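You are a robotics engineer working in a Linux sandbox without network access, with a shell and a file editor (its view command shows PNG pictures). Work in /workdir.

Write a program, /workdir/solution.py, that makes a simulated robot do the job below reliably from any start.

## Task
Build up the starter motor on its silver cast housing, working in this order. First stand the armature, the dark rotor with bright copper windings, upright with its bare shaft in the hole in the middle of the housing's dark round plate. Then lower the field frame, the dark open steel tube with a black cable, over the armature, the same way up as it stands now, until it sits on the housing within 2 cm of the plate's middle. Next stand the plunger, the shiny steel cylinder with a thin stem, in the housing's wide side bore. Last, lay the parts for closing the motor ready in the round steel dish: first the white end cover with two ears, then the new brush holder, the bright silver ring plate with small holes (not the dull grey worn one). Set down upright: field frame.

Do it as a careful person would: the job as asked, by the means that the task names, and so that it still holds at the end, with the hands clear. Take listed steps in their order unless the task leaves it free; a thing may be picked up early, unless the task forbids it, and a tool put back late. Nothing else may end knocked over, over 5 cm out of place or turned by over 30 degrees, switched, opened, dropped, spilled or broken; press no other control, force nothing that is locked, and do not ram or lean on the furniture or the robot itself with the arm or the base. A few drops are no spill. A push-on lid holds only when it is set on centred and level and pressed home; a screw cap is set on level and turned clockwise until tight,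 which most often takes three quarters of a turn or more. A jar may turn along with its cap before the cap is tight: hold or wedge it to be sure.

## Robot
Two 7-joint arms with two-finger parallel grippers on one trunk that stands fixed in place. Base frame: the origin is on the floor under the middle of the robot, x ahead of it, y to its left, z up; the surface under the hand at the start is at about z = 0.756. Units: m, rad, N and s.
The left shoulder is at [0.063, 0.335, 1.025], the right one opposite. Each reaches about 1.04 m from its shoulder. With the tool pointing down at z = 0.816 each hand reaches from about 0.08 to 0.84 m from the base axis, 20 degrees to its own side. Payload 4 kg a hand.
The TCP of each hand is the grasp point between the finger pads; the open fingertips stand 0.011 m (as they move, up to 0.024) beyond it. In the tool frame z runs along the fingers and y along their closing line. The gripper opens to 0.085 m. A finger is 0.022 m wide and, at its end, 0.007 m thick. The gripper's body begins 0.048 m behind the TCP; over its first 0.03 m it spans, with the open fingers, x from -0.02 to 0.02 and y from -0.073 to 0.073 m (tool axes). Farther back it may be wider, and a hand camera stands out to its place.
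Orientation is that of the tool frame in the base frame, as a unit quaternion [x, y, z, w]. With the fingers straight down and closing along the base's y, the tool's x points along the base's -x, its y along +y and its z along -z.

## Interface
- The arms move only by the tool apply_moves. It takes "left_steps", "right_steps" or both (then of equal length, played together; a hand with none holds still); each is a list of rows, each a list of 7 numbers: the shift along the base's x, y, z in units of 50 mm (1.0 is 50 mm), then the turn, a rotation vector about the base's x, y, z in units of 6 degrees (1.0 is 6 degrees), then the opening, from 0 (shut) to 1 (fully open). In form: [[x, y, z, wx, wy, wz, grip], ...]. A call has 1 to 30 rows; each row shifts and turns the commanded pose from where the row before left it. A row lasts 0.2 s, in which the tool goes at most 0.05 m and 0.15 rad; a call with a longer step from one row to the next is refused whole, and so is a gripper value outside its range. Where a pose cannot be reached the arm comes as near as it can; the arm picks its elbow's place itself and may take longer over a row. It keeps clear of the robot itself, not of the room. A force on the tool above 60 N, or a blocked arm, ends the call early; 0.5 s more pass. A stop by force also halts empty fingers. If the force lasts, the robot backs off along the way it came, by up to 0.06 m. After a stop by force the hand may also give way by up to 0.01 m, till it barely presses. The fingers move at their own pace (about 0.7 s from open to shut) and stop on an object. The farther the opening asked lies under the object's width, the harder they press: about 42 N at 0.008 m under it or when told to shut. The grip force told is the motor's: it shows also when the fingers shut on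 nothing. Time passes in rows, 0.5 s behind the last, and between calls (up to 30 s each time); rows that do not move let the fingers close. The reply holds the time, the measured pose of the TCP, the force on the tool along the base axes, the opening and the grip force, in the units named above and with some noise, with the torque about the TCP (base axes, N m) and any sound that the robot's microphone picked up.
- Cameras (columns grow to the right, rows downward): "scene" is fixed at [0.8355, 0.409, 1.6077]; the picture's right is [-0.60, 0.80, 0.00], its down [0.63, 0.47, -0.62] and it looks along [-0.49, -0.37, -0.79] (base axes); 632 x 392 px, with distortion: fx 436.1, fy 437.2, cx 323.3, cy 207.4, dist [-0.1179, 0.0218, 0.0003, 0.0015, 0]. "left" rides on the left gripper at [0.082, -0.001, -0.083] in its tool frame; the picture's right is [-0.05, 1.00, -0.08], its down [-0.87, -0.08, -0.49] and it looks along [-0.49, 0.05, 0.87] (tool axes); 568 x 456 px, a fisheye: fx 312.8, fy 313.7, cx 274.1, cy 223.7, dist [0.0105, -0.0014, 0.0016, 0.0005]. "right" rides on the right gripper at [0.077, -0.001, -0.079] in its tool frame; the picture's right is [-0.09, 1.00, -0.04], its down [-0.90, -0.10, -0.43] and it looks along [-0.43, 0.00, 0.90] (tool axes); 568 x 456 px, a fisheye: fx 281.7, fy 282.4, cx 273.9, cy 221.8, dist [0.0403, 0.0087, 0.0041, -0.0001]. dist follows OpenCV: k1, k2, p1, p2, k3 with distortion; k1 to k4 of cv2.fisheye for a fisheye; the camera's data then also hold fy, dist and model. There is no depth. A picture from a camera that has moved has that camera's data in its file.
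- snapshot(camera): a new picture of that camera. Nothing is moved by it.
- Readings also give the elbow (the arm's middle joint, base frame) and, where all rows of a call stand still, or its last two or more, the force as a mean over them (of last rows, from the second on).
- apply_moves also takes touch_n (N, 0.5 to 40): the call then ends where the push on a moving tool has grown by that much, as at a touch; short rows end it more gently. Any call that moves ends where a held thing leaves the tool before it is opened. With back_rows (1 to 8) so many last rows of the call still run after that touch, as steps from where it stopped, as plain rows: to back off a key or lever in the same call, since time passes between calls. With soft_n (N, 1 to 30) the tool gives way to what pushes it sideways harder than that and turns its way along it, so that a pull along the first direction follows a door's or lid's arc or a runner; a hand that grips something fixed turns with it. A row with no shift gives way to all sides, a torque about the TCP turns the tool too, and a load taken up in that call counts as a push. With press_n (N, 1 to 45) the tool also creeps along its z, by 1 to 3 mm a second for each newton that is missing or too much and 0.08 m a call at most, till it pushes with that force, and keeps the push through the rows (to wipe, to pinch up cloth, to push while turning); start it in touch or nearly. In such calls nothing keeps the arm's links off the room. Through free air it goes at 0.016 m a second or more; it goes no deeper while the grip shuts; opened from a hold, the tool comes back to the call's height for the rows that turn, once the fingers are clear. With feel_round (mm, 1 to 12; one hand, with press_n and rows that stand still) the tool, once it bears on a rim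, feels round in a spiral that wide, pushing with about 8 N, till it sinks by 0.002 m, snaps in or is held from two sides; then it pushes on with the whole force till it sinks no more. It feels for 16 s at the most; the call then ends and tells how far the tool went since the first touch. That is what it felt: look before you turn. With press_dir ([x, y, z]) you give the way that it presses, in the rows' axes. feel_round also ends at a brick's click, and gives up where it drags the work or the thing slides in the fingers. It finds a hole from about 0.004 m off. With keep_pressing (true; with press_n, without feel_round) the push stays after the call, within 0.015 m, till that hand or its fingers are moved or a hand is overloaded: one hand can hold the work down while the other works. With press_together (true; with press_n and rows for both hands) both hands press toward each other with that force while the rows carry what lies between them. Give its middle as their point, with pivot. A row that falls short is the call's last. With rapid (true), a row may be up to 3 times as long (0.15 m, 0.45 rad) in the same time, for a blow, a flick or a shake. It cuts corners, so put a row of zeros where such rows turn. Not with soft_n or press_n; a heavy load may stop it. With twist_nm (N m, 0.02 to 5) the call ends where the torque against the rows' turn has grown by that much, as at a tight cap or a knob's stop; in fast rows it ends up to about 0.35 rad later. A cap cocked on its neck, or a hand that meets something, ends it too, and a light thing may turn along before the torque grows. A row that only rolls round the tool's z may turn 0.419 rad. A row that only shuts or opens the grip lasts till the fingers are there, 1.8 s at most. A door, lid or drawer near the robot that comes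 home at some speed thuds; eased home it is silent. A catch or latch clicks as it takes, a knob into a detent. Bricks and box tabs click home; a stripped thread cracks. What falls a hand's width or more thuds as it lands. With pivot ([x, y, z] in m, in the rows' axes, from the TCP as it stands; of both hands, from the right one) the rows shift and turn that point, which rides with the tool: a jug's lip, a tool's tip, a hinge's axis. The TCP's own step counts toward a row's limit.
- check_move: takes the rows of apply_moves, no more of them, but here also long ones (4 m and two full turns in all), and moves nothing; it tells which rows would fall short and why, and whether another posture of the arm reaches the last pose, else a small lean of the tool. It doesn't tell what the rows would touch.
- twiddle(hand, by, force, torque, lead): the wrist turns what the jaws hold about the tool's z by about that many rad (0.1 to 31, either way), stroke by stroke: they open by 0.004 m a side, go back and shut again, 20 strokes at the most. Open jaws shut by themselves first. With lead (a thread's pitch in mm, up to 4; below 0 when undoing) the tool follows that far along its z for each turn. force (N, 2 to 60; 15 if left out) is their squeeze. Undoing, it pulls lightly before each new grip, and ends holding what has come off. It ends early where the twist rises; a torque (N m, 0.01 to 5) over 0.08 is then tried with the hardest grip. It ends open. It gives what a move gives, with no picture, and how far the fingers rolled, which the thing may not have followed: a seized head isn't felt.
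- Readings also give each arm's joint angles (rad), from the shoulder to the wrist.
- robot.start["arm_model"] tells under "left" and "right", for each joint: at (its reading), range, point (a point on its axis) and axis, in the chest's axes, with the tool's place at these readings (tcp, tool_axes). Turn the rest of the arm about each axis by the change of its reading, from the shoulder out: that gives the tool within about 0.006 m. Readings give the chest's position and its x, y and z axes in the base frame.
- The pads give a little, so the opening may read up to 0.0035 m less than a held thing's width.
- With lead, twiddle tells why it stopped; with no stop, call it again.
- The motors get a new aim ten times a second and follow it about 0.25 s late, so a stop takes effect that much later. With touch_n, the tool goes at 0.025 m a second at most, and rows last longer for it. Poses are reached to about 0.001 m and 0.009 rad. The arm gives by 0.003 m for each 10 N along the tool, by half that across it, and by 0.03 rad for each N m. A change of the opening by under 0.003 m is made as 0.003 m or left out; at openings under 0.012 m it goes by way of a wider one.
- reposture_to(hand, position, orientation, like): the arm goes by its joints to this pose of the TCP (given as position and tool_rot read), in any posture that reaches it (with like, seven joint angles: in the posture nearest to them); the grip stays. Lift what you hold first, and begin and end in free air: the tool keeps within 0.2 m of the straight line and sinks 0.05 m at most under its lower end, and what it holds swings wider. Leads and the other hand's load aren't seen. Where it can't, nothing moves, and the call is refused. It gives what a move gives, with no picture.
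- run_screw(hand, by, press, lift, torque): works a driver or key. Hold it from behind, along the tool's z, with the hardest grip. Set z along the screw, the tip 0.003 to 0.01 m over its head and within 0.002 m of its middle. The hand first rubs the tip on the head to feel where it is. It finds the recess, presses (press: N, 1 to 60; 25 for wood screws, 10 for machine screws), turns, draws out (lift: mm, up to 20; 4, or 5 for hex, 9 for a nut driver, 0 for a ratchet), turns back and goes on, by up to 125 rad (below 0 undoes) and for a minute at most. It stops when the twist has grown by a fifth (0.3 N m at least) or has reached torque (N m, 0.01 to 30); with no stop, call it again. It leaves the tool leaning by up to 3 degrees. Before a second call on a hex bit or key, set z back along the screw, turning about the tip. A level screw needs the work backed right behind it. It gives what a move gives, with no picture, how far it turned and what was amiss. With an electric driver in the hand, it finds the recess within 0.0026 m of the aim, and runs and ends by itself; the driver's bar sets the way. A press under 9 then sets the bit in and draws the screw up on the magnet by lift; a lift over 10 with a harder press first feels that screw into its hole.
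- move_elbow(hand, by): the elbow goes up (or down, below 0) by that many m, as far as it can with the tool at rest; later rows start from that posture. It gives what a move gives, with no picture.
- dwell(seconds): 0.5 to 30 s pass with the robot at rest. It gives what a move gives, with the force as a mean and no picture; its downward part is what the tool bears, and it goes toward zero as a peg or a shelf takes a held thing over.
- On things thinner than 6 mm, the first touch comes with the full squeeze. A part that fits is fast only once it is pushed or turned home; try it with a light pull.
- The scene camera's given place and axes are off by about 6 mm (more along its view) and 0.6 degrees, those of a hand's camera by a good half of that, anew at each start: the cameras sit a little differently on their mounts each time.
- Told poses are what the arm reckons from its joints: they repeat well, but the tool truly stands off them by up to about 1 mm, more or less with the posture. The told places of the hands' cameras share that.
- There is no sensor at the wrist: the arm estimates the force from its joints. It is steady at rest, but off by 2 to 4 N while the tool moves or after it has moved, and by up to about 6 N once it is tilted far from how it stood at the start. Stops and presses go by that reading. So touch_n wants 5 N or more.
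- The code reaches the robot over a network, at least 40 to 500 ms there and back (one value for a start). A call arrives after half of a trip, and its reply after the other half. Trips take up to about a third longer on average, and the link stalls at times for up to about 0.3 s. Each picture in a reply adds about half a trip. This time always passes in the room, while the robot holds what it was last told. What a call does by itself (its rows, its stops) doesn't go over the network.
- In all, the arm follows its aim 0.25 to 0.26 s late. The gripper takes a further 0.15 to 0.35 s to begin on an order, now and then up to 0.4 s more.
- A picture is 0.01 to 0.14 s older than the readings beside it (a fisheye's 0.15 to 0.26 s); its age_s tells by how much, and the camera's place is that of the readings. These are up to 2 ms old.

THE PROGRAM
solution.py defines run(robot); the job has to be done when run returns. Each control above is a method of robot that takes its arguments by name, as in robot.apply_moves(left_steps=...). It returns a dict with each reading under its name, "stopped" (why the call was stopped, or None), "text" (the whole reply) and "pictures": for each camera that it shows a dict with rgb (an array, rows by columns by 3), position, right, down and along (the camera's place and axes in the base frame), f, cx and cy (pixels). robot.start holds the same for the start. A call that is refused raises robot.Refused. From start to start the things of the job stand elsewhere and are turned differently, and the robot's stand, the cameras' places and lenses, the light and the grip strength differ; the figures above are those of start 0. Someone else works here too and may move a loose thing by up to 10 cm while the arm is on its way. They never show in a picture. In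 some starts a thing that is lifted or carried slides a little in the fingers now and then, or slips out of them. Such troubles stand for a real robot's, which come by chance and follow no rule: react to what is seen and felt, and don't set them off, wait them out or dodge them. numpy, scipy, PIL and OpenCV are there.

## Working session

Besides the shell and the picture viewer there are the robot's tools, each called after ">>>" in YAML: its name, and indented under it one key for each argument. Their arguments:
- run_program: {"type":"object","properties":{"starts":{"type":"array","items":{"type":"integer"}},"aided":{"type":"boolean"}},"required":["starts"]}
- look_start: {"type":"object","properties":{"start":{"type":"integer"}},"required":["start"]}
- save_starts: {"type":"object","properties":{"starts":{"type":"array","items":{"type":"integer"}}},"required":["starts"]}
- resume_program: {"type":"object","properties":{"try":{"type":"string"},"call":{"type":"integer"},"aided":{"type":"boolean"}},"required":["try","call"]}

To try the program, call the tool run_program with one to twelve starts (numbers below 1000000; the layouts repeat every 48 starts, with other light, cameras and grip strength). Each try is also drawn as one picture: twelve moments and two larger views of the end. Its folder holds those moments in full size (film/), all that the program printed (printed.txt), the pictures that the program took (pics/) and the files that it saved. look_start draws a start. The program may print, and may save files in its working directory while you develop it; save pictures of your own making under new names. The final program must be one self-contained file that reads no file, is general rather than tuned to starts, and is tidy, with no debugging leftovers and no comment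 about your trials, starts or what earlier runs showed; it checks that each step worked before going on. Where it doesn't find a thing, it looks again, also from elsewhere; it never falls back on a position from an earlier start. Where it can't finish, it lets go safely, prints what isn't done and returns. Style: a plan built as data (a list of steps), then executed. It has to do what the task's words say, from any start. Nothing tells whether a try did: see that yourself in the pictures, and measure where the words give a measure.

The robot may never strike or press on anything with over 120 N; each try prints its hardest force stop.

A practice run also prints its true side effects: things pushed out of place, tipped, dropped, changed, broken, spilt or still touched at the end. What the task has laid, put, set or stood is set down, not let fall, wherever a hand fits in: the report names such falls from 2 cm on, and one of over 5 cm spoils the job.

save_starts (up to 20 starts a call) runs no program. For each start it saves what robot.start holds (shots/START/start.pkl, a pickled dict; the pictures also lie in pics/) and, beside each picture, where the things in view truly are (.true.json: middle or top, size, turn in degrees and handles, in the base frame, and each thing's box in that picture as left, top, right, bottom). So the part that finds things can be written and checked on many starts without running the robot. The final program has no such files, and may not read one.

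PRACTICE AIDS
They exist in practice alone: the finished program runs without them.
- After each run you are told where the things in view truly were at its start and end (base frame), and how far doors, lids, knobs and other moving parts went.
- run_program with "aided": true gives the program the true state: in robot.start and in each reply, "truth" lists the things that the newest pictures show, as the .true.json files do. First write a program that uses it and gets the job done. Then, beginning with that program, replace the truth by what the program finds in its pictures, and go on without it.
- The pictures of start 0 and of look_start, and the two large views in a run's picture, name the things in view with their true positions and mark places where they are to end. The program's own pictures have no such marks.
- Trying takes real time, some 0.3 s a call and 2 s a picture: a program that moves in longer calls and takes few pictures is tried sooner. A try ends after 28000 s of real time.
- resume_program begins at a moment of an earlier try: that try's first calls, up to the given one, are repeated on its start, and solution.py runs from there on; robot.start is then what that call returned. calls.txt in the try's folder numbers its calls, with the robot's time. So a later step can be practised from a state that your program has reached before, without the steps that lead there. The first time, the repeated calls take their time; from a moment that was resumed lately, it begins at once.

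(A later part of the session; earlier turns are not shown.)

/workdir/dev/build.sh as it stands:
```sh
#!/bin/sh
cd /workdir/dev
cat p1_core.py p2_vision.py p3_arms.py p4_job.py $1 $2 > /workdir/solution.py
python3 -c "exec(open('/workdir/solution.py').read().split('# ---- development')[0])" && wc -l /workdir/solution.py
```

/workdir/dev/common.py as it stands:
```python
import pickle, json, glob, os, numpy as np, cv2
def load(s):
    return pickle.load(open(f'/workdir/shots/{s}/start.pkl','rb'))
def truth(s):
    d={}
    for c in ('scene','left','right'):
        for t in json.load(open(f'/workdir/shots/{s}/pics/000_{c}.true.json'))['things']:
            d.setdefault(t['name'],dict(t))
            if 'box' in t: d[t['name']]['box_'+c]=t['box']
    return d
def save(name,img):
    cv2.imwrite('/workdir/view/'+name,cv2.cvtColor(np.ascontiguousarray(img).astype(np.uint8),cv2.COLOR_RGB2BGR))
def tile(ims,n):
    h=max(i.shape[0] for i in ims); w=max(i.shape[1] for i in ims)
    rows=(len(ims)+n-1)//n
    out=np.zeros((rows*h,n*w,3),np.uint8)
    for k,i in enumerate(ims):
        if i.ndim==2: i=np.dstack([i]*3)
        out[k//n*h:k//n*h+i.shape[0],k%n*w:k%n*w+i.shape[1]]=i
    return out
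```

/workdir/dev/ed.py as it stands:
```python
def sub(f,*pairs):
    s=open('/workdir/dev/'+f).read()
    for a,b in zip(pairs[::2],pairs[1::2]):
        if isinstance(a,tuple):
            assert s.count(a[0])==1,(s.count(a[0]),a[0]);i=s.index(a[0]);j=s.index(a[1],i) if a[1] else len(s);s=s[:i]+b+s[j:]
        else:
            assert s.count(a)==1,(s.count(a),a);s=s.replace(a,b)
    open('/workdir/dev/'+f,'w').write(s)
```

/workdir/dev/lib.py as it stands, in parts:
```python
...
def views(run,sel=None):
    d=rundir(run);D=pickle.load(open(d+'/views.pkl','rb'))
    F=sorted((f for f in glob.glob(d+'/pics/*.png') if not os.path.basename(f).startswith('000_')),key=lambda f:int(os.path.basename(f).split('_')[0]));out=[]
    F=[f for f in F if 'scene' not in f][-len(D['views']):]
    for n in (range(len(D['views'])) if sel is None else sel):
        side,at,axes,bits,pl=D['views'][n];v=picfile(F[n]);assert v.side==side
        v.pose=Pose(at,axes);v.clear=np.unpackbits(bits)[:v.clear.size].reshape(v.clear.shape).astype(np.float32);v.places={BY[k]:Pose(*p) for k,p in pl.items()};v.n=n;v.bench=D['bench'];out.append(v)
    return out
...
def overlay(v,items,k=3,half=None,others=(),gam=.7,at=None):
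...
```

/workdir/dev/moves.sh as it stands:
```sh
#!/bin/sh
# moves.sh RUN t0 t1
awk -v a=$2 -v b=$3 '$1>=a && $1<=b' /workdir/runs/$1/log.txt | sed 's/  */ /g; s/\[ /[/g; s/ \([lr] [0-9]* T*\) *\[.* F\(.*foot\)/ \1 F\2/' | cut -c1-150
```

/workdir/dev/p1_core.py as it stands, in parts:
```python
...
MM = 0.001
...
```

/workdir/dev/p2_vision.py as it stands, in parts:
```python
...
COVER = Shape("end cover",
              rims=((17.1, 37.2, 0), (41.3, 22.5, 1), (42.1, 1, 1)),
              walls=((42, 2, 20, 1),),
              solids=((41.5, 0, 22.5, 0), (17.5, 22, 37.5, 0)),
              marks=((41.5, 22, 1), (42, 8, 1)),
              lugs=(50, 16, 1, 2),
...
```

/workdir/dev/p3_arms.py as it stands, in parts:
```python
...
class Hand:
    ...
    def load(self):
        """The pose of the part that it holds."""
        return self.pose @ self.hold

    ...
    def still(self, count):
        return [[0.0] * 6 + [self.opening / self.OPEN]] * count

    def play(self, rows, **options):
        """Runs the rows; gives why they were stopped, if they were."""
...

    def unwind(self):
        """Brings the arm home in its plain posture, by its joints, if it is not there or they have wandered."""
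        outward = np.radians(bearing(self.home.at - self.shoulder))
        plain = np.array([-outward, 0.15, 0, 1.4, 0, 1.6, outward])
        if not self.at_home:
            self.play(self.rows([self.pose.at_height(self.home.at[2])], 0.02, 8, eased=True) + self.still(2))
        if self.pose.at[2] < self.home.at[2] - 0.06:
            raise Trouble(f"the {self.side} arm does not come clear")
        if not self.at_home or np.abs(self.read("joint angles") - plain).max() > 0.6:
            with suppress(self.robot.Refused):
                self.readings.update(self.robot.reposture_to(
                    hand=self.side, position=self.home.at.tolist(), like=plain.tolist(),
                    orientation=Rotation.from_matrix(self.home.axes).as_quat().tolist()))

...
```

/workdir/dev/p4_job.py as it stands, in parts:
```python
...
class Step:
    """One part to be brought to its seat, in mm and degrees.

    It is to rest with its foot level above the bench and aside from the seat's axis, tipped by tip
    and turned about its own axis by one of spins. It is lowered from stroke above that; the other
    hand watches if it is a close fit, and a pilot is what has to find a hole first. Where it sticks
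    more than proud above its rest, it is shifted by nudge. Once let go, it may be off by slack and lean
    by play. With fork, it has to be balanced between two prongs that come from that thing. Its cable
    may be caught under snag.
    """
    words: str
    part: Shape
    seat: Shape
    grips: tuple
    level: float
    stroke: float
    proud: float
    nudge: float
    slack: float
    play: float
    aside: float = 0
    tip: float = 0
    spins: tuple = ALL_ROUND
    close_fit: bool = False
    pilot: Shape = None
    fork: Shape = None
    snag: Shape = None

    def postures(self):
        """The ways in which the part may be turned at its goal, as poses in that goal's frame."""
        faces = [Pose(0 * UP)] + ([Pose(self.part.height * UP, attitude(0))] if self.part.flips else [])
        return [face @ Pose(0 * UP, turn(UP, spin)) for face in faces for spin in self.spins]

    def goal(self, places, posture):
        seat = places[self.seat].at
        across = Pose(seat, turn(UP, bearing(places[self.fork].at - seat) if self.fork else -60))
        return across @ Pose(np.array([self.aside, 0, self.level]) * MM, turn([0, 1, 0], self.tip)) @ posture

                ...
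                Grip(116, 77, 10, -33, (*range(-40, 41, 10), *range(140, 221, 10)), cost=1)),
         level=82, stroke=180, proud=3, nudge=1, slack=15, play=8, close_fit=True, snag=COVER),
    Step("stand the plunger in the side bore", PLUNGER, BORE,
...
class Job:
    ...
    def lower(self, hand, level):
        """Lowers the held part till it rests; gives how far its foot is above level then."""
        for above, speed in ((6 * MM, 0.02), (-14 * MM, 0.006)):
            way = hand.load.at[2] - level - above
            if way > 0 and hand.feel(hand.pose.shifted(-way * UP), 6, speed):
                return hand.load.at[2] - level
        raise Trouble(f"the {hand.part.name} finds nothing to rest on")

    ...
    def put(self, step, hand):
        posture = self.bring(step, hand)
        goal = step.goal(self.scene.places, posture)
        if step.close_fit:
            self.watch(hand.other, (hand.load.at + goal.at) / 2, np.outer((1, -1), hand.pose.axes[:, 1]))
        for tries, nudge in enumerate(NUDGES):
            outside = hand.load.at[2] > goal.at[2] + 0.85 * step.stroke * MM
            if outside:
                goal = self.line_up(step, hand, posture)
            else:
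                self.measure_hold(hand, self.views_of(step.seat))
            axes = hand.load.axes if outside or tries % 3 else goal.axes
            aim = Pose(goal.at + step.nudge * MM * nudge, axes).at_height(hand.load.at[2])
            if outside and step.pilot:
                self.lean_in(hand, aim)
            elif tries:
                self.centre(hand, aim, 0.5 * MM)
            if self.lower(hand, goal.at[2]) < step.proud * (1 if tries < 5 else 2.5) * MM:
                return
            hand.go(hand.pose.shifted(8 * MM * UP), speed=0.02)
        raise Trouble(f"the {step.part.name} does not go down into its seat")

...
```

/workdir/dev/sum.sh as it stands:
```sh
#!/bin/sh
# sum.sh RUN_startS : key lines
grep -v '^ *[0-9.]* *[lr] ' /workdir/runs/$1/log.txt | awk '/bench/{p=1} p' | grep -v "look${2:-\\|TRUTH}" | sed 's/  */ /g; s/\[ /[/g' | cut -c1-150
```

```bash
cd /workdir/dev && python3 - <<'E'
from ed import sub
sub('p3_arms.py','''    def unwind(self):''','''    def spiral(self, size):
        """Presses down lightly and feels round, up to size (mm) to the sides, till the load sinks."""
        self.play(self.still(3), press_n=8, press_dir=[0, 0, -1], feel_round=size)

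    def unwind(self):''')
sub('p4_job.py','''            if self.lower(hand, goal.at[2]) < step.proud * (1 if tries < 5 else 2.5) * MM:
                return
''','''            enough = step.proud * (1 if tries < 5 else 2.5) * MM
            if enough < self.lower(hand, goal.at[2]) < 0.01 and step.spiral:
                hand.spiral(step.spiral)
            if hand.load.at[2] < goal.at[2] + enough:
                return
''','''    close_fit: bool = False
''','''    spiral: float = 0
    close_fit: bool = False
''','play=8, close_fit=True, snag=COVER','play=8, spiral=4, close_fit=True, snag=COVER',
('    It is to rest with its foot level above','    """\n    words: str'),'''    level, aside, tip: its foot's height above the bench, its distance from the seat's axis and its lean at rest
    spins: how it may be turned about its own axis there
    stroke: from how far above that it is lowered
    proud: how far above its rest it may stop; else it feels round by spiral, or is lifted and shifted by nudge
    slack, play: how far it may be off and lean once it is let go
    close_fit: whether the other hand has to watch
    pilot: the piece of it that has to find a hole first
    fork: the thing from which two prongs come that it has to be balanced between
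    snag: the thing that may stand on its cable
''')
E
./build.sh p9_debug.py; sed -n '/^class Step/,/def postures/p' p4_job.py
```

```text
1489 /workdir/solution.py
class Step:
    """One part to be brought to its seat, in mm and degrees.

    level, aside, tip: its foot's height above the bench, its distance from the seat's axis and its lean at rest
    spins: how it may be turned about its own axis there
    stroke: from how far above that it is lowered
    proud: how far above its rest it may stop; else it feels round by spiral, or is lifted and shifted by nudge
    slack, play: how far it may be off and lean once it is let go
    close_fit: whether the other hand has to watch
    pilot: the piece of it that has to find a hole first
    fork: the thing from which two prongs come that it has to be balanced between
    snag: the thing that may stand on its cable
    """
    words: str
    part: Shape
    seat: Shape
    grips: tuple
    level: float
    stroke: float
    proud: float
    nudge: float
    slack: float
    play: float
    aside: float = 0
    tip: float = 0
    spins: tuple = ALL_ROUND
    spiral: float = 0
    close_fit: bool = False
    pilot: Shape = None
    fork: Shape = None
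    snag: Shape = None

    def postures(self):
```

>>> run_program:
  starts: [120,121,123,124,125,126,127,128]
  aided: true

```text
start 120: the program ran to its end; ended at 710 s after 371 calls; force stops 0; side effects: none; picture: runs/038_start120/film.png
truly, at the start (base frame, m): armature middle [0.407, -0.403, 0.86], turned 134.0 degrees; housing bearing bore top [0.548, -0.144, 0.795], turned -94.0 degrees; field frame middle [0.584, 0.097, 0.822], turned -2.0 degrees; field frame seat top [0.548, -0.144, 0.837], turned -94.0 degrees; solenoid plunger middle [0.409, -0.231, 0.766], turned -92.0 degrees; plunger bore top [0.511, -0.035, 0.773], turned -94.0 degrees; end cover middle [0.647, 0.262, 0.774], turned 165.0 degrees; screw dish top [0.488, 0.275, 0.769], turned -82.0 degrees; brush holder middle [0.458, 0.109, 0.764], turned 130.0 degrees; number one carbon brush middle [0.445, 0.125, 0.763], slid to -0.0 (shut 0.0, open 0.007); number four carbon brush middle [0.474, 0.122, 0.763], slid to -0.0 (shut 0.0, open 0.007); steel parts dish middle [0.488, 0.275, 0.776], turned -82.0 degrees; drive housing middle [0.533, -0.097, 0.798], turned -94.0 degrees; field lead middle [0.634, 0.055, 0.796]
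truly, at the end (base frame, m): armature middle [0.634, -0.418, 0.784], turned 127.0 degrees; housing bearing bore top [0.551, -0.14, 0.795], turned -91.0 degrees; field frame middle [0.584, 0.097, 0.822], turned -2.0 degrees; field frame seat top [0.551, -0.14, 0.837], turned -91.0 degrees; solenoid plunger middle [0.409, -0.231, 0.766], turned -92.0 degrees; plunger bore top [0.51, -0.032, 0.773], turned -91.0 degrees; end cover middle [0.647, 0.262, 0.774], turned 165.0 degrees; screw dish top [0.488, 0.275, 0.769], turned -82.0 degrees; brush holder middle [0.458, 0.109, 0.764], turned 130.0 degrees; empty pail middle [0.55, 0.669, 0.879], turned 67.0 degrees
truly, parts that move: number one carbon brush slides from 0 (shut) to 7 (open) mm: -0 at the start, -0 to -0 on the way, -0 at the end; number four carbon brush slides from 0 (shut) to 7 (open) mm: -0 at the start, -0 to -0 on the way, -0 at the end; number three carbon brush slides from 0 (shut) to 7 (open) mm: -0 at the start, -0 to -0 on the way, -0 at the end; shift lever turns from 0 (shut) to 25 (open) degrees: -0 at the start, -0 to -0 on the way, -0 at the end; number two carbon brush slides from 0 (shut) to 7 (open) mm: -0 at the start, -0 to -0 on the way, -0 at the end; empty pail handle turns from 0 (shut) to 236 (open) degrees: -0 at the start, -0 to -0 on the way, -0 at the end; scrap pail handle turns from 0 (shut) to 236 (open) degrees: -0 at the start, -0 to -0 on the way, -0 at the end; starter pinion slides from 0 (shut) to 8 (open) mm: 0 at the start, 0 to 0 on the way, 0 at the end
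stand the armature in the hole of the housing's plate: the armature has slipped from the fingers
stand the armature in the hole of the housing's plate: the fingers met something on their way to the armature
stand the armature in the hole of the housing's plate: the fingers met something on their way to the armature
stand the armature in the hole of the housing's plate: the fingers met something on their way to the armature
stand the armature in the hole of the housing's plate: the fingers met something on their way to the armature
stand the armature in the hole of the housing's plate: the armature does not go down into its seat
giving up: it did not work in 6 attempts
not done: stand the armature in the hole of the housing's plate
not done: lower the field frame over the armature
not done: stand the plunger in the side bore
not done: lay the end cover in the dish
not done: lay the new brush holder in the dish

start 121: the program ran to its end; ended at 419 s after 191 calls; force stops 0; side effects: none; picture: runs/038_start121/film.png
truly, at the start (base frame, m): armature middle [0.54, -0.336, 0.865], turned 139.0 degrees; housing bearing bore top [0.597, -0.175, 0.8], turned -94.0 degrees; field frame middle [0.61, 0.037, 0.827], turned 165.0 degrees; field frame seat top [0.597, -0.175, 0.842], turned -94.0 degrees; solenoid plunger middle [0.458, -0.262, 0.771], turned -92.0 degrees; end cover middle [0.704, 0.243, 0.779], turned -80.0 degrees; screw dish top [0.564, 0.219, 0.774], turned 78.0 degrees; brush holder middle [0.501, 0.031, 0.769], turned 91.0 degrees; field lead middle [0.572, 0.09, 0.801]; number one carbon brush middle [0.501, 0.052, 0.768], slid to -0.0 (shut 0.0, open 0.007); number four carbon brush middle [0.522, 0.031, 0.768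], slid to -0.0 (shut 0.0, open 0.007); drive housing middle [0.582, -0.127, 0.803], turned -94.0 degrees; steel parts dish middle [0.564, 0.219, 0.781], turned 78.0 degrees; shift lever middle [0.563, -0.076, 0.795], turned to -0.0 degrees (shut 0.0, open 25.0)
truly, at the end (base frame, m): armature middle [0.597, -0.175, 0.905], turned 138.0 degrees; housing bearing bore top [0.597, -0.175, 0.8], turned -94.0 degrees; field frame middle [0.591, -0.179, 0.909], turned -152.0 degrees; field frame seat top [0.597, -0.175, 0.842], turned -94.0 degrees; solenoid plunger middle [0.561, -0.065, 0.829], turned -71.0 degrees; end cover middle [0.553, 0.237, 0.793], turned -134.0 degrees; screw dish top [0.564, 0.22, 0.774], turned 77.0 degrees; brush holder middle [0.577, 0.196, 0.803], turned 43.0 degrees; empty pail middle [0.56, 0.563, 0.886], turned 51.0 degrees; empty pail handle middle [0.612, 0.626, 0.917], turned to -0.0 degrees (shut 0.0, open 236.0)
truly, parts that move: number one carbon brush slides from 0 (shut) to 7 (open) mm: -0 at the start, -0 to -0 on the way, -0 at the end; number four carbon brush slides from 0 (shut) to 7 (open) mm: -0 at the start, -0 to -0 on the way, -0 at the end; shift lever turns from 0 (shut) to 25 (open) degrees: -0 at the start, -0 to -0 on the way, -0 at the end; number three carbon brush slides from 0 (shut) to 7 (open) mm: -0 at the start, -0 to -0 on the way, -0 at the end; number two carbon brush slides from 0 (shut) to 7 (open) mm: -0 at the start, -0 to -0 on the way, -0 at the end; empty pail handle turns from 0 (shut) to 236 (open) degrees: -0 at the start, -0 to -0 on the way, -0 at the end
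done: stand the armature in the hole of the housing's plate
done: lower the field frame over the armature
done: stand the plunger in the side bore
done: lay the end cover in the dish
done: lay the new brush holder in the dish

start 123: the program ran to its end; ended at 443 s after 208 calls; force stops 0; side effects: none; picture: runs/038_start123/film.png
truly, at the start (base frame, m): armature middle [0.498, -0.475, 0.864], turned 4.0 degrees; housing bearing bore top [0.577, -0.172, 0.799], turned -94.0 degrees; field frame middle [0.611, 0.065, 0.826], turned 66.0 degrees; field frame seat top [0.577, -0.172, 0.841], turned -94.0 degrees; solenoid plunger middle [0.438, -0.258, 0.77], turned -93.0 degrees; end cover middle [0.578, 0.384, 0.778], turned 1.0 degrees; screw dish top [0.537, 0.239, 0.773], turned 92.0 degrees; brush holder middle [0.424, -0.062, 0.768], turned 5.0 degrees; shift lever middle [0.544, -0.072, 0.793], turned to -0.0 degrees (shut 0.0, open 25.0); number two carbon brush middle [0.422, -0.041, 0.767], slid to -0.0 (shut 0.0, open 0.007); number one carbon brush middle [0.445, -0.06, 0.767], slid to -0.0 (shut 0.0, open 0.007); drive housing middle [0.562, -0.124, 0.802], turned -94.0 degrees; field lead middle [0.668, 0.095, 0.8]; number four carbon brush middle [0.426, -0.083, 0.767], slid to -0.0 (shut 0.0, open 0.007); steel parts dish middle [0.537, 0.239, 0.78], turned 92.0 degrees
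truly, at the end (base frame, m): armature middle [0.576, -0.173, 0.904], turned 35.0 degrees; housing bearing bore top [0.577, -0.173, 0.799], turned -95.0 degrees; field frame middle [0.584, -0.173, 0.908], turned 11.0 degrees; field frame seat top [0.577, -0.173, 0.841], turned -95.0 degrees; solenoid plunger middle [0.544, -0.063, 0.828], turned -72.0 degrees; plunger bore top [0.543, -0.063, 0.777], turned -95.0 degrees; end cover middle [0.527, 0.256, 0.792], turned 17.0 degrees; screw dish top [0.537, 0.239, 0.773], turned 92.0 degrees; brush holder middle [0.552, 0.214, 0.799], turned 10.0 degrees; empty pail handle middle [0.55, 0.668, 0.904], turned to -0.0 degrees (shut 0.0, open 236.0); empty pail middle [0.622, 0.646, 0.875], turned 163.0 degrees
truly, parts that move: shift lever turns from 0 (shut) to 25 (open) degrees: -0 at the start, -0 to -0 on the way, -0 at the end; number two carbon brush slides from 0 (shut) to 7 (open) mm: -0 at the start, -0 to -0 on the way, -0 at the end; number one carbon brush slides from 0 (shut) to 7 (open) mm: -0 at the start, -0 to -0 on the way, -0 at the end; number four carbon brush slides from 0 (shut) to 7 (open) mm: -0 at the start, -0 to -0 on the way, -0 at the end; number three carbon brush slides from 0 (shut) to 7 (open) mm: -0 at the start, -0 to -0 on the way, -0 at the end; empty pail handle turns from 0 (shut) to 236 (open) degrees: -0 at the start, -0 to -0 on the way, -0 at the end
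done: stand the armature in the hole of the housing's plate
done: lower the field frame over the armature
done: stand the plunger in the side bore
done: lay the end cover in the dish
done: lay the new brush holder in the dish

start 124: the program ran to its end; ended at 486 s after 220 calls; force stops 0; side effects: none; picture: runs/038_start124/film.png
truly, at the start (base frame, m): armature middle [0.419, -0.41, 0.869], turned 124.0 degrees; housing bearing bore top [0.579, -0.103, 0.803], turned -92.0 degrees; field frame middle [0.596, 0.123, 0.831], turned 1.0 degrees; field frame seat top [0.579, -0.103, 0.845], turned -92.0 degrees; solenoid plunger middle [0.443, -0.193, 0.774], turned -91.0 degrees; plunger bore top [0.54, 0.005, 0.781], turned -92.0 degrees; end cover middle [0.675, 0.322, 0.782], turned -103.0 degrees; screw dish top [0.469, 0.299, 0.777], turned 104.0 degrees; brush holder middle [0.423, 0.093, 0.773], turned 89.0 degrees; drive housing middle [0.563, -0.056, 0.806], turned -92.0 degrees; number one carbon brush middle [0.423, 0.114, 0.772], slid to -0.0 (shut 0.0, open 0.007); steel parts dish middle [0.469, 0.299, 0.784], turned 104.0 degrees; number four carbon brush middle [0.444, 0.092, 0.772], slid to -0.0 (shut 0.0, open 0.007); field lead middle [0.648, 0.083, 0.805]
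truly, at the end (base frame, m): armature middle [0.579, -0.104, 0.909], turned 169.0 degrees; housing bearing bore top [0.579, -0.104, 0.803], turned -92.0 degrees; field frame middle [0.585, -0.11, 0.913], turned -44.0 degrees; field frame seat top [0.579, -0.104, 0.845], turned -92.0 degrees; solenoid plunger middle [0.541, 0.004, 0.832], turned -70.0 degrees; plunger bore top [0.54, 0.005, 0.781], turned -92.0 degrees; end cover middle [0.457, 0.317, 0.796], turned -135.0 degrees; screw dish top [0.467, 0.301, 0.777], turned 104.0 degrees; brush holder middle [0.479, 0.277, 0.804], turned 49.0 degrees; empty pail handle middle [0.483, 0.7, 0.915], turned to -0.0 degrees (shut 0.0, open 236.0); empty pail middle [0.529, 0.635, 0.884], turned 125.0 degrees; number two carbon brush middle [0.462, 0.286, 0.812], slid to -0.0 (shut 0.0, open 0.007); number one carbon brush middle [0.491, 0.292, 0.812], slid to -0.0 (shut 0.0, open 0.007); steel parts dish middle [0.467, 0.301, 0.784], turned 104.0 degrees; number three carbon brush middle [0.466, 0.263, 0.794], slid to -0.0 (shut 0.0, open 0.007); number four carbon brush middle [0.495, 0.269, 0.794], slid to -0.0 (shut 0.0, open 0.007)
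truly, parts that move: number one carbon brush slides from 0 (shut) to 7 (open) mm: -0 at the start, -0 to -0 on the way, -0 at the end; number four carbon brush slides from 0 (shut) to 7 (open) mm: -0 at the start, -0 to -0 on the way, -0 at the end; number three carbon brush slides from 0 (shut) to 7 (open) mm: -0 at the start, -0 to -0 on the way, -0 at the end; shift lever turns from 0 (shut) to 25 (open) degrees: -0 at the start, -0 to -0 on the way, -0 at the end; number two carbon brush slides from 0 (shut) to 7 (open) mm: -0 at the start, -0 to -0 on the way, -0 at the end; empty pail handle turns from 0 (shut) to 236 (open) degrees: -0 at the start, -0 to -0 on the way, -0 at the end
done: stand the armature in the hole of the housing's plate
done: lower the field frame over the armature
done: stand the plunger in the side bore
done: lay the end cover in the dish
done: lay the new brush holder in the dish

start 125: the program ran to its end; ended at 578 s after 286 calls; force stops 0; side effects: none; picture: runs/038_start125/film.png
truly, at the start (base frame, m): armature middle [0.534, -0.288, 0.873], turned 31.0 degrees; field frame middle [0.624, 0.193, 0.835], turned 177.0 degrees; field frame seat top [0.606, -0.056, 0.85], turned -87.0 degrees; solenoid plunger middle [0.479, -0.159, 0.779], turned -85.0 degrees; plunger bore top [0.557, 0.048, 0.786], turned -87.0 degrees; end cover middle [0.648, 0.344, 0.787], turned 3.0 degrees; screw dish top [0.462, 0.442, 0.782], turned 107.0 degrees; brush holder middle [0.479, 0.157, 0.777], turned -154.0 degrees; drive housing middle [0.586, -0.01, 0.811], turned -87.0 degrees; number four carbon brush middle [0.47, 0.176, 0.776], slid to -0.0 (shut 0.0, open 0.007); field lead middle [0.575,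 0.237, 0.809]; number three carbon brush middle [0.498, 0.166, 0.776], slid to -0.0 (shut 0.0, open 0.007); steel parts dish middle [0.462, 0.442, 0.789], turned 107.0 degrees
truly, at the end (base frame, m): armature middle [0.606, -0.056, 0.913], turned 76.0 degrees; housing bearing bore top [0.606, -0.056, 0.808], turned -87.0 degrees; field frame middle [0.6, -0.059, 0.917], turned -156.0 degrees; field frame seat top [0.606, -0.056, 0.85], turned -87.0 degrees; solenoid plunger middle [0.557, 0.049, 0.837], turned -65.0 degrees; plunger bore top [0.557, 0.048, 0.786], turned -87.0 degrees; end cover middle [0.453, 0.46, 0.801], turned 15.0 degrees; screw dish top [0.462, 0.443, 0.782], turned 108.0 degrees; brush holder middle [0.476, 0.42, 0.808], turned 168.0 degrees; number one carbon brush middle [0.457, 0.425, 0.816], slid to -0.0 (shut 0.0, open 0.007); number four carbon brush middle [0.483, 0.438, 0.816], slid to -0.0 (shut 0.0, open 0.007); number two carbon brush middle [0.467, 0.404, 0.798], slid to -0.0 (shut 0.0, open 0.007); empty pail middle [0.485, 0.78, 0.895], turned 109.0 degrees; number three carbon brush middle [0.494, 0.417, 0.798], slid to -0.0 (shut 0.0, open 0.007); steel parts dish middle [0.462, 0.443, 0.789], turned 108.0 degrees; empty pail handle middle [0.458, 0.858, 0.927], turned to -0.0 degrees (shut 0.0, open 236.0)
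truly, parts that move: number four carbon brush slides from 0 (shut) to 7 (open) mm: -0 at the start, -0 to -0 on the way, -0 at the end; number three carbon brush slides from 0 (shut) to 7 (open) mm: -0 at the start, -0 to -0 on the way, -0 at the end; shift lever turns from 0 (shut) to 25 (open) degrees: -0 at the start, -0 to -0 on the way, -0 at the end; number one carbon brush slides from 0 (shut) to 7 (open) mm: -0 at the start, -0 to -0 on the way, -0 at the end; number two carbon brush slides from 0 (shut) to 7 (open) mm: -0 at the start, -0 to -0 on the way, -0 at the end; empty pail handle turns from 0 (shut) to 236 (open) degrees: -0 at the start, -0 to -0 on the way, -0 at the end
stand the armature in the hole of the housing's plate: the right arm fell short of its aim
stand the armature in the hole of the housing's plate: the armature could not be brought to the housing as it was held
stand the armature in the hole of the housing's plate: the right arm fell short of its aim
stand the armature in the hole of the housing's plate: the armature could not be brought to the housing as it was held
done: stand the armature in the hole of the housing's plate
done: lower the field frame over the armature
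done: stand the plunger in the side bore
done: lay the end cover in the dish
done: lay the new brush holder in the dish

start 126: the program ran to its end; ended at 473 s after 226 calls; force stops 0; side effects: none; picture: runs/038_start126/film.png
truly, at the start (base frame, m): armature middle [0.464, -0.249, 0.865], turned -167.0 degrees; housing bearing bore top [0.609, -0.054, 0.8], turned -85.0 degrees; field frame middle [0.623, 0.198, 0.827], turned 95.0 degrees; field frame seat top [0.609, -0.054, 0.842], turned -85.0 degrees; solenoid plunger middle [0.487, -0.162, 0.771], turned -83.0 degrees; plunger bore top [0.556, 0.048, 0.778], turned -85.0 degrees; end cover middle [0.497, 0.513, 0.779], turned 7.0 degrees; screw dish top [0.441, 0.311, 0.774], turned 93.0 degrees; brush holder middle [0.438, 0.175, 0.769], turned 180.0 degrees; drive housing middle [0.587, -0.009, 0.803], turned -85.0 degrees; number four carbon brush middle [0.438, 0.196, 0.768], slid to -0.0 (shut 0.0, open 0.007); steel parts dish middle [0.441, 0.311, 0.781], turned 93.0 degrees; number three carbon brush middle [0.459, 0.175, 0.768], slid to -0.0 (shut 0.0, open 0.007); field lead middle [0.66, 0.252, 0.801]
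truly, at the end (base frame, m): armature middle [0.609, -0.054, 0.905], turned -137.0 degrees; housing bearing bore top [0.609, -0.054, 0.8], turned -85.0 degrees; field frame middle [0.615, -0.049, 0.909], turned 41.0 degrees; field frame seat top [0.609, -0.054, 0.842], turned -85.0 degrees; solenoid plunger middle [0.556, 0.048, 0.829], turned -62.0 degrees; plunger bore top [0.556, 0.048, 0.778], turned -85.0 degrees; end cover middle [0.432, 0.329, 0.793], turned 14.0 degrees; screw dish top [0.441, 0.311, 0.774], turned 93.0 degrees; brush holder middle [0.456, 0.286, 0.8], turned -172.0 degrees; empty pail middle [0.498, 0.76, 0.885], turned 111.0 degrees; empty pail handle middle [0.468, 0.836, 0.917], turned to -0.0 degrees (shut 0.0, open 236.0); number four carbon brush middle [0.457, 0.306, 0.808], slid to -0.0 (shut 0.0, open 0.007); number one carbon brush middle [0.436, 0.284, 0.808], slid to -0.0 (shut 0.0, open 0.007); nut driver middle [0.63, 0.497, 0.774], turned -66.0 degrees; steel parts dish middle [0.441, 0.311, 0.781], turned 93.0 degrees; number three carbon brush middle [0.474, 0.289, 0.79], slid to -0.0 (shut 0.0, open 0.007)
truly, parts that move: number four carbon brush slides from 0 (shut) to 7 (open) mm: -0 at the start, -0 to -0 on the way, -0 at the end; number three carbon brush slides from 0 (shut) to 7 (open) mm: -0 at the start, -0 to -0 on the way, -0 at the end; shift lever turns from 0 (shut) to 25 (open) degrees: -0 at the start, -0 to -0 on the way, -0 at the end; number one carbon brush slides from 0 (shut) to 7 (open) mm: -0 at the start, -0 to -0 on the way, -0 at the end; number two carbon brush slides from 0 (shut) to 7 (open) mm: -0 at the start, -0 to -0 on the way, -0 at the end; empty pail handle turns from 0 (shut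) to 236 (open) degrees: -0 at the start, -0 to -0 on the way, -0 at the end
done: stand the armature in the hole of the housing's plate
done: lower the field frame over the armature
done: stand the plunger in the side bore
lay the end cover in the dish: the fingers did not close on the end cover
done: lay the end cover in the dish
done: lay the new brush holder in the dish

start 127: the program ran to its end; ended at 390 s after 196 calls; force stops 0; side effects: none; picture: runs/038_start127/film.png
truly, at the start (base frame, m): armature middle [0.606, -0.479, 0.857], turned 61.0 degrees; housing bearing bore top [0.596, -0.153, 0.792], turned -91.0 degrees; field frame middle [0.578, 0.098, 0.819], turned -157.0 degrees; field frame seat top [0.596, -0.153, 0.834], turned -91.0 degrees; solenoid plunger middle [0.463, -0.247, 0.763], turned -89.0 degrees; plunger bore top [0.554, -0.046, 0.77], turned -91.0 degrees; end cover middle [0.847, 0.385, 0.771], turned -87.0 degrees; screw dish top [0.517, 0.366, 0.766], turned 159.0 degrees; brush holder middle [0.447, 0.075, 0.761], turned -155.0 degrees; field lead middle [0.515, 0.115, 0.793]; number four carbon brush middle [0.438, 0.094, 0.76], slid to -0.0 (shut 0.0, open 0.007); number three carbon brush middle [0.466, 0.084, 0.76], slid to -0.0 (shut 0.0, open 0.007); steel parts dish middle [0.517, 0.366, 0.773], turned 159.0 degrees; drive housing middle [0.579, -0.106, 0.795], turned -91.0 degrees
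truly, at the end (base frame, m): armature middle [0.597, -0.154, 0.897], turned 76.0 degrees; housing bearing bore top [0.596, -0.153, 0.792], turned -91.0 degrees; field frame middle [0.59, -0.157, 0.901], turned -156.0 degrees; field frame seat top [0.596, -0.153, 0.834], turned -91.0 degrees; solenoid plunger middle [0.555, -0.046, 0.821], turned -67.0 degrees; end cover middle [0.507, 0.386, 0.785], turned 16.0 degrees; screw dish top [0.516, 0.369, 0.766], turned 159.0 degrees; brush holder middle [0.53, 0.347, 0.792], turned -179.0 degrees; empty pail middle [0.531, 0.668, 0.878], turned 68.0 degrees; empty pail handle middle [0.561, 0.744, 0.91], turned to -0.0 degrees (shut 0.0, open 236.0); number four carbon brush middle [0.533, 0.366, 0.8], slid to -0.0 (shut 0.0, open 0.007); number one carbon brush middle [0.51, 0.347, 0.8], slid to -0.0 (shut 0.0, open 0.007); steel parts dish middle [0.516, 0.369, 0.773], turned 159.0 degrees; number three carbon brush middle [0.548, 0.347, 0.782], slid to -0.0 (shut 0.0, open 0.007); number two carbon brush middle [0.525, 0.329, 0.782], slid to -0.0 (shut 0.0, open 0.007)
truly, parts that move: number four carbon brush slides from 0 (shut) to 7 (open) mm: -0 at the start, -0 to -0 on the way, -0 at the end; number three carbon brush slides from 0 (shut) to 7 (open) mm: -0 at the start, -0 to -0 on the way, -0 at the end; number two carbon brush slides from 0 (shut) to 7 (open) mm: -0 at the start, -0 to -0 on the way, -0 at the end; shift lever turns from 0 (shut) to 25 (open) degrees: -0 at the start, -0 to -0 on the way, -0 at the end; number one carbon brush slides from 0 (shut) to 7 (open) mm: -0 at the start, -0 to -0 on the way, -0 at the end; empty pail handle turns from 0 (shut) to 236 (open) degrees: -0 at the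 start, -0 to -0 on the way, -0 at the end; impact wrench anvil turns from 0 (shut) to 360 (open) degrees: 0 at the start, 0 to 0 on the way, 0 at the end
done: stand the armature in the hole of the housing's plate
done: lower the field frame over the armature
done: stand the plunger in the side bore
done: lay the end cover in the dish
done: lay the new brush holder in the dish

start 128: the program ran to its end; ended at 550 s after 279 calls; force stops 0; side effects: none; picture: runs/038_start128/film.png
truly, at the start (base frame, m): armature middle [0.519, -0.514, 0.87], turned 1.0 degrees; housing bearing bore top [0.532, -0.13, 0.805], turned -95.0 degrees; field frame middle [0.569, 0.145, 0.832], turned -95.0 degrees; field frame seat top [0.532, -0.13, 0.847], turned -95.0 degrees; solenoid plunger middle [0.392, -0.214, 0.776], turned -93.0 degrees; plunger bore top [0.498, -0.02, 0.783], turned -95.0 degrees; end cover middle [0.652, 0.29, 0.784], turned -106.0 degrees; screw dish top [0.429, 0.251, 0.779], turned -79.0 degrees; brush holder middle [0.47, 0.077, 0.774], turned 105.0 degrees; drive housing middle [0.518, -0.082, 0.808], turned -95.0 degrees; shift lever middle [0.5, -0.03, 0.8], turned to -0.0 degrees (shut 0.0, open 25.0); number one carbon brush middle [0.465, 0.097, 0.773], slid to -0.0 (shut 0.0, open 0.007); field lead middle [0.55, 0.095, 0.808]; number four carbon brush middle [0.49, 0.082, 0.773], slid to -0.0 (shut 0.0, open 0.007); steel parts dish middle [0.429, 0.251, 0.786], turned -79.0 degrees
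truly, at the end (base frame, m): armature middle [0.533, -0.13, 0.91], turned 31.0 degrees; housing bearing bore top [0.532, -0.13, 0.805], turned -95.0 degrees; field frame middle [0.538, -0.137, 0.914], turned -51.0 degrees; field frame seat top [0.532, -0.13, 0.847], turned -95.0 degrees; solenoid plunger middle [0.498, -0.021, 0.834], turned -72.0 degrees; plunger bore top [0.498, -0.02, 0.783], turned -95.0 degrees; end cover middle [0.419, 0.269, 0.798], turned -135.0 degrees; screw dish top [0.429, 0.252, 0.779], turned -79.0 degrees; brush holder middle [0.443, 0.226, 0.806], turned 45.0 degrees; empty pail handle middle [0.492, 0.716, 0.912], turned to -0.0 degrees (shut 0.0, open 236.0); empty pail middle [0.538, 0.655, 0.883], turned 127.0 degrees; number two carbon brush middle [0.427, 0.236, 0.814], slid to -0.0 (shut 0.0, open 0.007); number one carbon brush middle [0.457, 0.24, 0.814], slid to -0.0 (shut 0.0, open 0.007)
truly, parts that move: shift lever turns from 0 (shut) to 25 (open) degrees: -0 at the start, -0 to -0 on the way, -0 at the end; number one carbon brush slides from 0 (shut) to 7 (open) mm: -0 at the start, -0 to -0 on the way, -0 at the end; number four carbon brush slides from 0 (shut) to 7 (open) mm: -0 at the start, -0 to -0 on the way, -0 at the end; number three carbon brush slides from 0 (shut) to 7 (open) mm: -0 at the start, -0 to -0 on the way, -0 at the end; number two carbon brush slides from 0 (shut) to 7 (open) mm: -0 at the start, -0 to -0 on the way, -0 at the end; empty pail handle turns from 0 (shut) to 236 (open) degrees: -0 at the start, -0 to -0 on the way, -0 at the end; scrap pail handle turns from 0 (shut) to 236 (open) degrees: -0 at the start, -0 to -0 on the way, -0 at the end
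done: stand the armature in the hole of the housing's plate
done: lower the field frame over the armature
done: stand the plunger in the side bore
lay the end cover in the dish: stopped in row 10 (left hand): the held thing left the tool; the commanded pose is now the measured one
done: lay the end cover in the dish
lay the new brush holder in the dish: the brush holder has slipped from the fingers
lay the new brush holder in the dish: the brush holder has slipped from the fingers
done: lay the new brush holder in the dish
```

```bash
cd /workdir/dev && ./sum.sh 038_start120 " " | grep -v "look\|field frame seat" | cut -c1-135 | head -70; T=$(grep -m1 "slipped" ../runs/038_start120/log.txt | awk '{print $1}'); ./moves.sh 038_start120 $(python3 -c "print($T-16)") $T
```

```text
 61.5 bench 0.7554186475329849
 61.5 STEP 0 armature call 33
 95.0 GRIP armature right 184 0 [406.6 -402.9 952.3] z[-0. 0. -57.3] x-15 1.5s
 95.0 confirm armature [0.75] [0.1 0.2 0. ]
 95.0 TRUTH armature [0.407, -0.403, 0.86] 134.0 0 [0.755, 0.966]
 111.6 TROUBLE the armature has slipped from the fingers [456.3 -311.2 886. ] []
 118.2 SEARCH armature
 132.8 settle armature False [0.45, 0.36, 0.35, 0.34, 0.33, 0.33] 2.8s
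 132.8 TRUTH armature [0.642, -0.428, 0.784] 127.0 90 [0.748, 0.82]
 152.8 settle armature False [0.38, 0.37, 0.37, 0.36, 0.35, 0.35] 2.5s
 152.8 TRUTH armature [0.642, -0.428, 0.784] 127.0 90 [0.748, 0.82]
 168.0 settle armature False [0.5, 0.47, 0.39, 0.39, 0.37, 0.36] 2.7s
 168.0 TRUTH armature [0.642, -0.428, 0.784] 127.0 90 [0.748, 0.82]
 186.0 settle armature False [0.51, 0.5, 0.5, 0.47, 0.47, 0.47] 2.6s
 186.0 TRUTH armature [0.642, -0.428, 0.784] 127.0 90 [0.748, 0.82]
 214.6 settle armature False [0.37, 0.35, 0.34, 0.34, 0.33, 0.33] 2.7s
 214.6 TRUTH armature [0.642, -0.428, 0.784] 127.0 90 [0.748, 0.82]
 234.3 settle armature [559. -490.6 783.9] z[45.9 34.3 -0. ] x-140 [0.62, 0.59, 0.59, 0.57, 0.55, 0.55] 2.6s
 234.3 TRUTH armature [0.642, -0.428, 0.784] 127.0 90 [0.748, 0.82]
 248.4 GRIP armature right 118 -75 [653.8 -418.1 788.8] z[-3.3 -20.4 -53.5] x33 0.1s
 248.4 confirm armature [0.69] [-2.4 -2.9 0. ]
 248.4 TRUTH armature [0.642, -0.428, 0.784] 127.0 90 [0.748, 0.82]
 252.2 TROUBLE the fingers met something on their way to the armature []
 258.1 SEARCH armature
 271.1 settle armature [558.1 -492.8 783.9] z[45.5 34.8 0. ] x38 [0.61, 0.59, 0.49, 0.47, 0.46, 0.45] 2.7s
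 271.1 TRUTH armature [0.642, -0.428, 0.784] 127.0 90 [0.748, 0.82]
 285.5 GRIP armature right 118 -75 [652.9 -420.3 789. ] z[-11.8 -9. -55.3] x37 0.1s
 285.5 confirm armature [0.69] [-1.6 -0. 0. ]
 285.5 TRUTH armature [0.642, -0.428, 0.784] 127.0 90 [0.748, 0.82]
 291.0 TROUBLE the fingers met something on their way to the armature []
 299.7 SEARCH armature
 299.7 NOREACH right [560.5 -483.6 1086. ] z[31.9 18.4 -43.9] x30 [6.9 53. 25.9 44.3] right hand would fall short: row 5 (row 5: joint 
 299.7 NOREACH right [544.2 -436.7 1086. ] z[36.8 0. -43.9] x0 [29.3 27.4 7.3 32.7] right hand would fall short: row 5 (row 5: joint 6 
 313.9 settle armature [549.7 -480.2 783.9] z[45.9 34.4 -0. ] x-144 [0.59, 0.58, 0.49, 0.47, 0.43, 0.43] 2.7s
 313.9 TRUTH armature [0.633, -0.417, 0.784] 127.0 90 [0.743, 0.825]
 328.7 GRIP armature right 118 -55 [645.8 -406.8 788. ] z[-19. -29.4 -45.3] x27 0.2s
 328.7 confirm armature [0.71] [-1.7 -1. -0. ]
 328.7 TRUTH armature [0.633, -0.417, 0.784] 127.0 90 [0.743, 0.825]
 332.3 TROUBLE the fingers met something on their way to the armature []
 337.8 SEARCH armature
 354.1 settle armature False [0.51, 0.49, 0.49, 0.48, 0.48, 0.47] 2.8s
 354.1 TRUTH armature [0.631, -0.415, 0.784] 127.0 90 [0.743, 0.825]
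 369.8 settle armature [720.4 -347.2 789.2] z[-45.5 -34.7 -1.8] x40 [0.6, 0.58, 0.58, 0.57, 0.55, 0.54] 2.7s
 369.8 TRUTH armature [0.631, -0.415, 0.784] 127.0 90 [0.743, 0.825]
 385.7 GRIP armature right 118 -55 [623.5 -419.8 789.6] z[34.6 11.2 -44.3] x-132 0.2s
 385.7 confirm armature [0.46] [0.2 -2.3 -0. ]
 385.7 TRUTH armature [0.631, -0.415, 0.784] 127.0 90 [0.743, 0.825]
 389.3 TROUBLE the fingers met something on their way to the armature []
 395.0 SEARCH armature
 412.0 settle armature False [0.52, 0.48, 0.48, 0.45, 0.45, 0.44] 2.7s
 412.0 TRUTH armature [0.631, -0.415, 0.784] 127.0 90 [0.743, 0.825]
 429.4 settle armature [721. -348. 786.3] z[-45.9 -34.3 -0.4] x44 [0.59, 0.58, 0.57, 0.57, 0.53, 0.51] 2.5s
 429.4 TRUTH armature [0.631, -0.415, 0.784] 127.0 90 [0.743, 0.825]
 445.5 GRIP armature right 118 -55 [624. -420.5 789.7] z[26.6 19.9 -46.7] x-143 0.2s
 445.5 confirm armature [0.58] [-1.2 -1.2 0. ]
 445.5 TRUTH armature [0.631, -0.415, 0.784] 127.0 90 [0.743, 0.825]
 474.2 confirm housing [0.76] [1.8 4.7 -0. ]
 474.2 hold [-97.3 0.2 73.5] z[46.9 -0.1 -33. ] x-0 -> [-97.6 0.9 72.4] z[47.1 -0.1 -32.6] x-0 [0.55, 0.53, 0.52, 0.5, 0.5, 0.5]
 474.2 TRUTH armature [0.548, -0.146, 0.975] -162.0 180 [0.869, 1.08]
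 474.2 pilot [-2.3 0.2 0. ] [0.51] seat [549.5 -139.6 755.4]
 480.6 confirm housing [0.77] [0.1 -0.2 -0. ]
 480.6 hold [-98.8 1.8 70.7] z[47.1 -0.1 -32.6] x-0 -> [-106.4 0.4 59.5] z[50.4 -0.1 -27.3] x-0 [0.5, 0.47, 0.46, 0.45, 0.45, 0.44]
 480.6 TRUTH armature [0.552, -0.14, 0.949] -163.0 179 [0.843, 1.054]
 480.6 pilot [0.1 -0. 0. ] [0.54] seat [549.6 -139.9 755.4]
 485.9 confirm housing [0.78] [-0. 0.2 -0. ]
 485.9 hold [-106.4 0.4 59.6] z[50.4 -0.1 -27.3] x-0 -> [-106.8 0.1 58.9] z[50.6 -0.1 -26.9] x-0 [0.52, 0.48, 0.48, 0.48, 0.48, 0.46]
 485.9 TRUTH armature [0.553, -0.142, 0.95] -162.0 173 [0.84, 1.059]
 485.9 pilot [1.7 -0.1 -0. ] [0.5] seat [549.5 -139.7 755.4]
 505.2 confirm housing [0.73] [-0. -0.1 -0. ]
 505.2 hold [-106.1 -0.6 60.3] z[50.6 -0.1 -26.9] x-0 -> [-109.8 0. 60.4] z[50.6 -0.1 -26.8] x-0 [0.51, 0.49, 0.48, 0.47, 0.47, 0.46]
 97.0 r 5 [407. -403.1 1001. ] z[-0.2 0. -57.3] x-15 F [-1.4 1.5 1.5] w60.4 e1/68 
 100.3 r 13 T [407.4 -403.3 952.6] z[-0.3 0. -57.3] x-15 F [-1.6 0.3 1.8] w60.4 e1/68 
 101.7 r 3 [406.5 -402.3 952.5] z[0.5 -0.1 -57.3] x-15 F [-2. 2.9 0.4] w60.4 e1/68 
 103.6 r 4 [406.5 -402.3 952.4] z[0.5 -0.1 -57.3] x-15 F [-1.9 2.9 0.3] w37.2 e1/68 
 105.5 r 4 [406.5 -402.4 952.5] z[0.5 -0.1 -57.3] x-15 F [-2.1 2.4 0.3] w31.5 e1/68 
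 108.2 r 10 [406.5 -402.9 982.5] z[0.5 -0.1 -57.3] x-15 F [-0.4 2. -10.9] w31.5 e1/68 
 111.6 TROUBLE the armature has slipped from the fingers [456.3 -311.2 886. ] []
```

```bash
cd /workdir/dev && T=$(grep -m1 "fell short" ../runs/038_start125/log.txt | awk '{print $1}'); awk -v a=$(python3 -c "print($T-25)") -v b=$(python3 -c "print($T+16)") '$1>=a && $1<=b' ../runs/038_start125/log.txt | sed 's/  */ /g; s/\[ /[/g' | cut -c1-230 | head -30; grep "GRIP arm" ../runs/038_start125/log.txt
```

```text
 101.0 r 4 [534.8 -287.5 966.2] z[0.1 -0.5 -57.3] x-0 F [-2.3 1.5 0.8] w31.7 e1/65 
 103.7 r 10 [534.7 -287.9 995.7] z[-0. -0.5 -57.3] x-0 F [-0.3 0.7 -12.3] w31.7 e1/65 
 109.5 r 25 [604.6 -55.8 1078.8] z[0.5 -0.1 -57.3] x75 F [-2.4 2.7 -11.8] w31.7 e2/56 foot [605.4 -56.3 881.1] z[-0. 0.1 57.3] x75 
 114.5 l 19 [506.5 -15.2 955.6] z[40.7 -23.6 -32.7] x-30 F [-2. 1.1 2.3] w85.3 e1/65 
 114.5 look 15 right
 114.5 look 16 left
 114.5 confirm housing [0.86] [-0.3 0.1 -0. ]
 114.5 TRUTH field frame seat [0.606, -0.056, 0.85] -87.0
 114.5 hold [-0.5 -0.8 197.7] z[0.1 0.5 -57.3] x-0 -> [1.9 -1.6 198.4] z[-0.6 0.4 -57.3] x-0 [0.77, 0.77, 0.67, 0.53, 0.46, 0.39]
 114.5 TRUTH armature [0.605, -0.055, 0.986] 106.0 1 [0.88, 1.092]
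 114.5 pilot [0.4 0.8 0. ] [0.78] seat [605.5 -55.3 768.5]
 119.1 r 7 T [605.8 -55.4 1055.7] z[-0.1 -0.6 -57.3] x75 F [-2.3 0.3 -12.4] w31.7 e2/56 foot [604.8 -54.6 857.2] z[0.3 -0.1 57.3] x75 
 120.3 r 3 [604.8 -56. 1055.3] z[0.3 -0.9 -57.3] x75 F [-1.8 1.3 -12. ] w31.7 e2/56 foot [605.1 -56.2 856.8] z[-0.1 0.2 57.3] x75 
 121.6 r 3 [605.7 -55. 1055. ] z[0.3 -0.9 -57.3] x75 F [-2. 1.5 -12.5] w31.7 e2/56 foot [606. -55.2 856.5] z[-0.1 0.2 57.3] x75 
 123.1 r 8 [625.7 -60. 1053.2] z[-5.7 1.1 -57. ] x75 F [-2.6 2.1 -11.3] w31.7 e1/48 foot [605.1 -53.2 855.9] z[6. -1.8 57. ] x75 
 123.9 r 5 [626.5 -61.6 1052.6] z[-5.9 1.4 -57. ] x75 F [-2.9 1.6 -12. ] w31.7 e1/48 foot [605.5 -53.6 855.4] z[6.1 -2.1 56.9] x75 
 124.9 r 5 [626.7 -61.8 1050.8] z[-6.1 1.5 -57. ] x75 F [-2.7 2.3 -11.5] w31.7 e1/48 foot [604.9 -53.4 853.7] z[6.3 -2.3 56.9] x75 
 124.9 TROUBLE the right arm fell short of its aim [604.9 -53.4 853.7] []
 129.8 l 19 [389.6 535. 1134.9] z[-0. -0.1 -57.3] x-0 F [-0.4 -0.8 0.5] w85.3 e0/68 
 129.8 look unwind left [-32 10 0 78 0 90 32] [-32 10 0 78 0 90 32]
 129.8 NOROUTE right [605.7 -55.8 1079.9] z[0.6 -0.5 -57.3] x105
 129.8 NOROUTE right [605.6 -55.8 1079.9] z[0.4 -0.6 -57.3] x90
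 129.8 NOREACH right [605.4 -55.8 1006.9] z[0.2 -0.7 -57.3] x75 [80.4 78.5 29.1 68.9] right hand would fall short: row 1 (row 1: joint 6 at its end (1 is at the shoulder); short by 0.021 m and 0.0 rad; another posture of the arm r
 129.8 NOROUTE right [605.8 -55.7 1079.9] z[0.7 -0.3 -57.3] x120
 129.8 NOROUTE right [605.3 -55.8 1079.9] z[0. -0.8 -57.3] x60
 129.8 NOROUTE right [605.1 -55.7 1079.9] z[-0.2 -0.7 -57.3] x45
 129.8 NOROUTE right [605. -55.6 1079.9] z[-0.3 -0.7 -57.3] x30
 129.8 NOROUTE right [605.9 -55.6 1079.9] z[0.7 -0.2 -57.3] x135
 129.8 NOROUTE right [605. -55.5 1079.9] z[-0.5 -0.6 -57.3] x15
 129.8 NOROUTE right [604.9 -55.3 1079.9] z[-0.6 -0.4 -57.3] x-0
  91.0 GRIP armature right 184 0 [ 534.  -287.8  965.4] z[  0.   -0.  -57.3] x-0 1.2s
 177.8 GRIP armature right 184 0 [ 531.2 -289.8  965.4] z[ -0.    0.  -57.3] x15 1.2s
 268.4 GRIP armature right 184 0 [ 529.1 -292.4  965.4] z[ -0.    0.  -57.3] x-15 1.2s
```

```bash
cd /workdir/dev && grep -B1 "confirm armature\|settle armature" ../runs/038_start120/log.txt | grep look | awk '{printf "%s:%s ", $1, $3}'; echo; grep -B2 "met something" ../runs/038_start120/log.txt | grep " r " | sed 's/  */ /g; s/\[ /[/g' | cut -c1-130; python3 -c "
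from lib import *
V=views('038_start120')
ims=[]
for n in (15,16,17,30,31,32,33,37,41):
    v=V[n];ims.append(overlay(v,[],k=2,half=100,at=np.array([.642,-.428,.784])))
save('a.png',tile(ims,3))
"
```

```text
95.0:14 132.8:17 152.8:20 168.0:23 186.0:26 214.6:29 234.3:32 248.4:33 271.1:36 285.5:37 313.9:40 328.7:41 354.1:44 369.8:47 385.7:48 412.0:51 429.4:54 445.5:55 
 250.6 r 5 [652.9 -420.3 842.2] z[-2.8 -20.8 -53.3] x33 F [-2.3 2. 7.4] w85.1 e2/53 
 252.2 r 14 T [655.2 -423.5 840.7] z[-1.9 -21.5 -53.1] x32 F [0. 1.2 -0.4] w85.1 e2/53 touch
 289.3 r 5 [648.3 -419.9 838.6] z[-12.7 -8.8 -55.2] x37 F [-4.6 0. 21.8] w81.5 e1/48 
 291.0 r 13 T [656.1 -416.2 833. ] z[-11.2 -8.8 -55.5] x38 F [0.4 3.3 9.6] w84.0 e1/48 touch
 330.8 r 5 [645.4 -407.9 840.1] z[-18.4 -30. -45.3] x27 F [1.4 2.2 5.5] w85.1 e1/43 
 332.3 r 14 T [646.9 -408.4 836.8] z[-17.8 -30.4 -45.2] x26 F [-0.8 0.7 -0.5] w85.1 e1/42 touch
 387.8 r 5 [622.2 -420.8 838. ] z[34.7 11. -44.3] x-132 F [-2.1 1.2 1.5] w85.1 e1/60 
 389.3 r 13 T [623.4 -421.9 837.1] z[35.3 10.6 -43.8] x-132 F [-3.8 -0.7 3.5] w85.1 e0/60 touch
```

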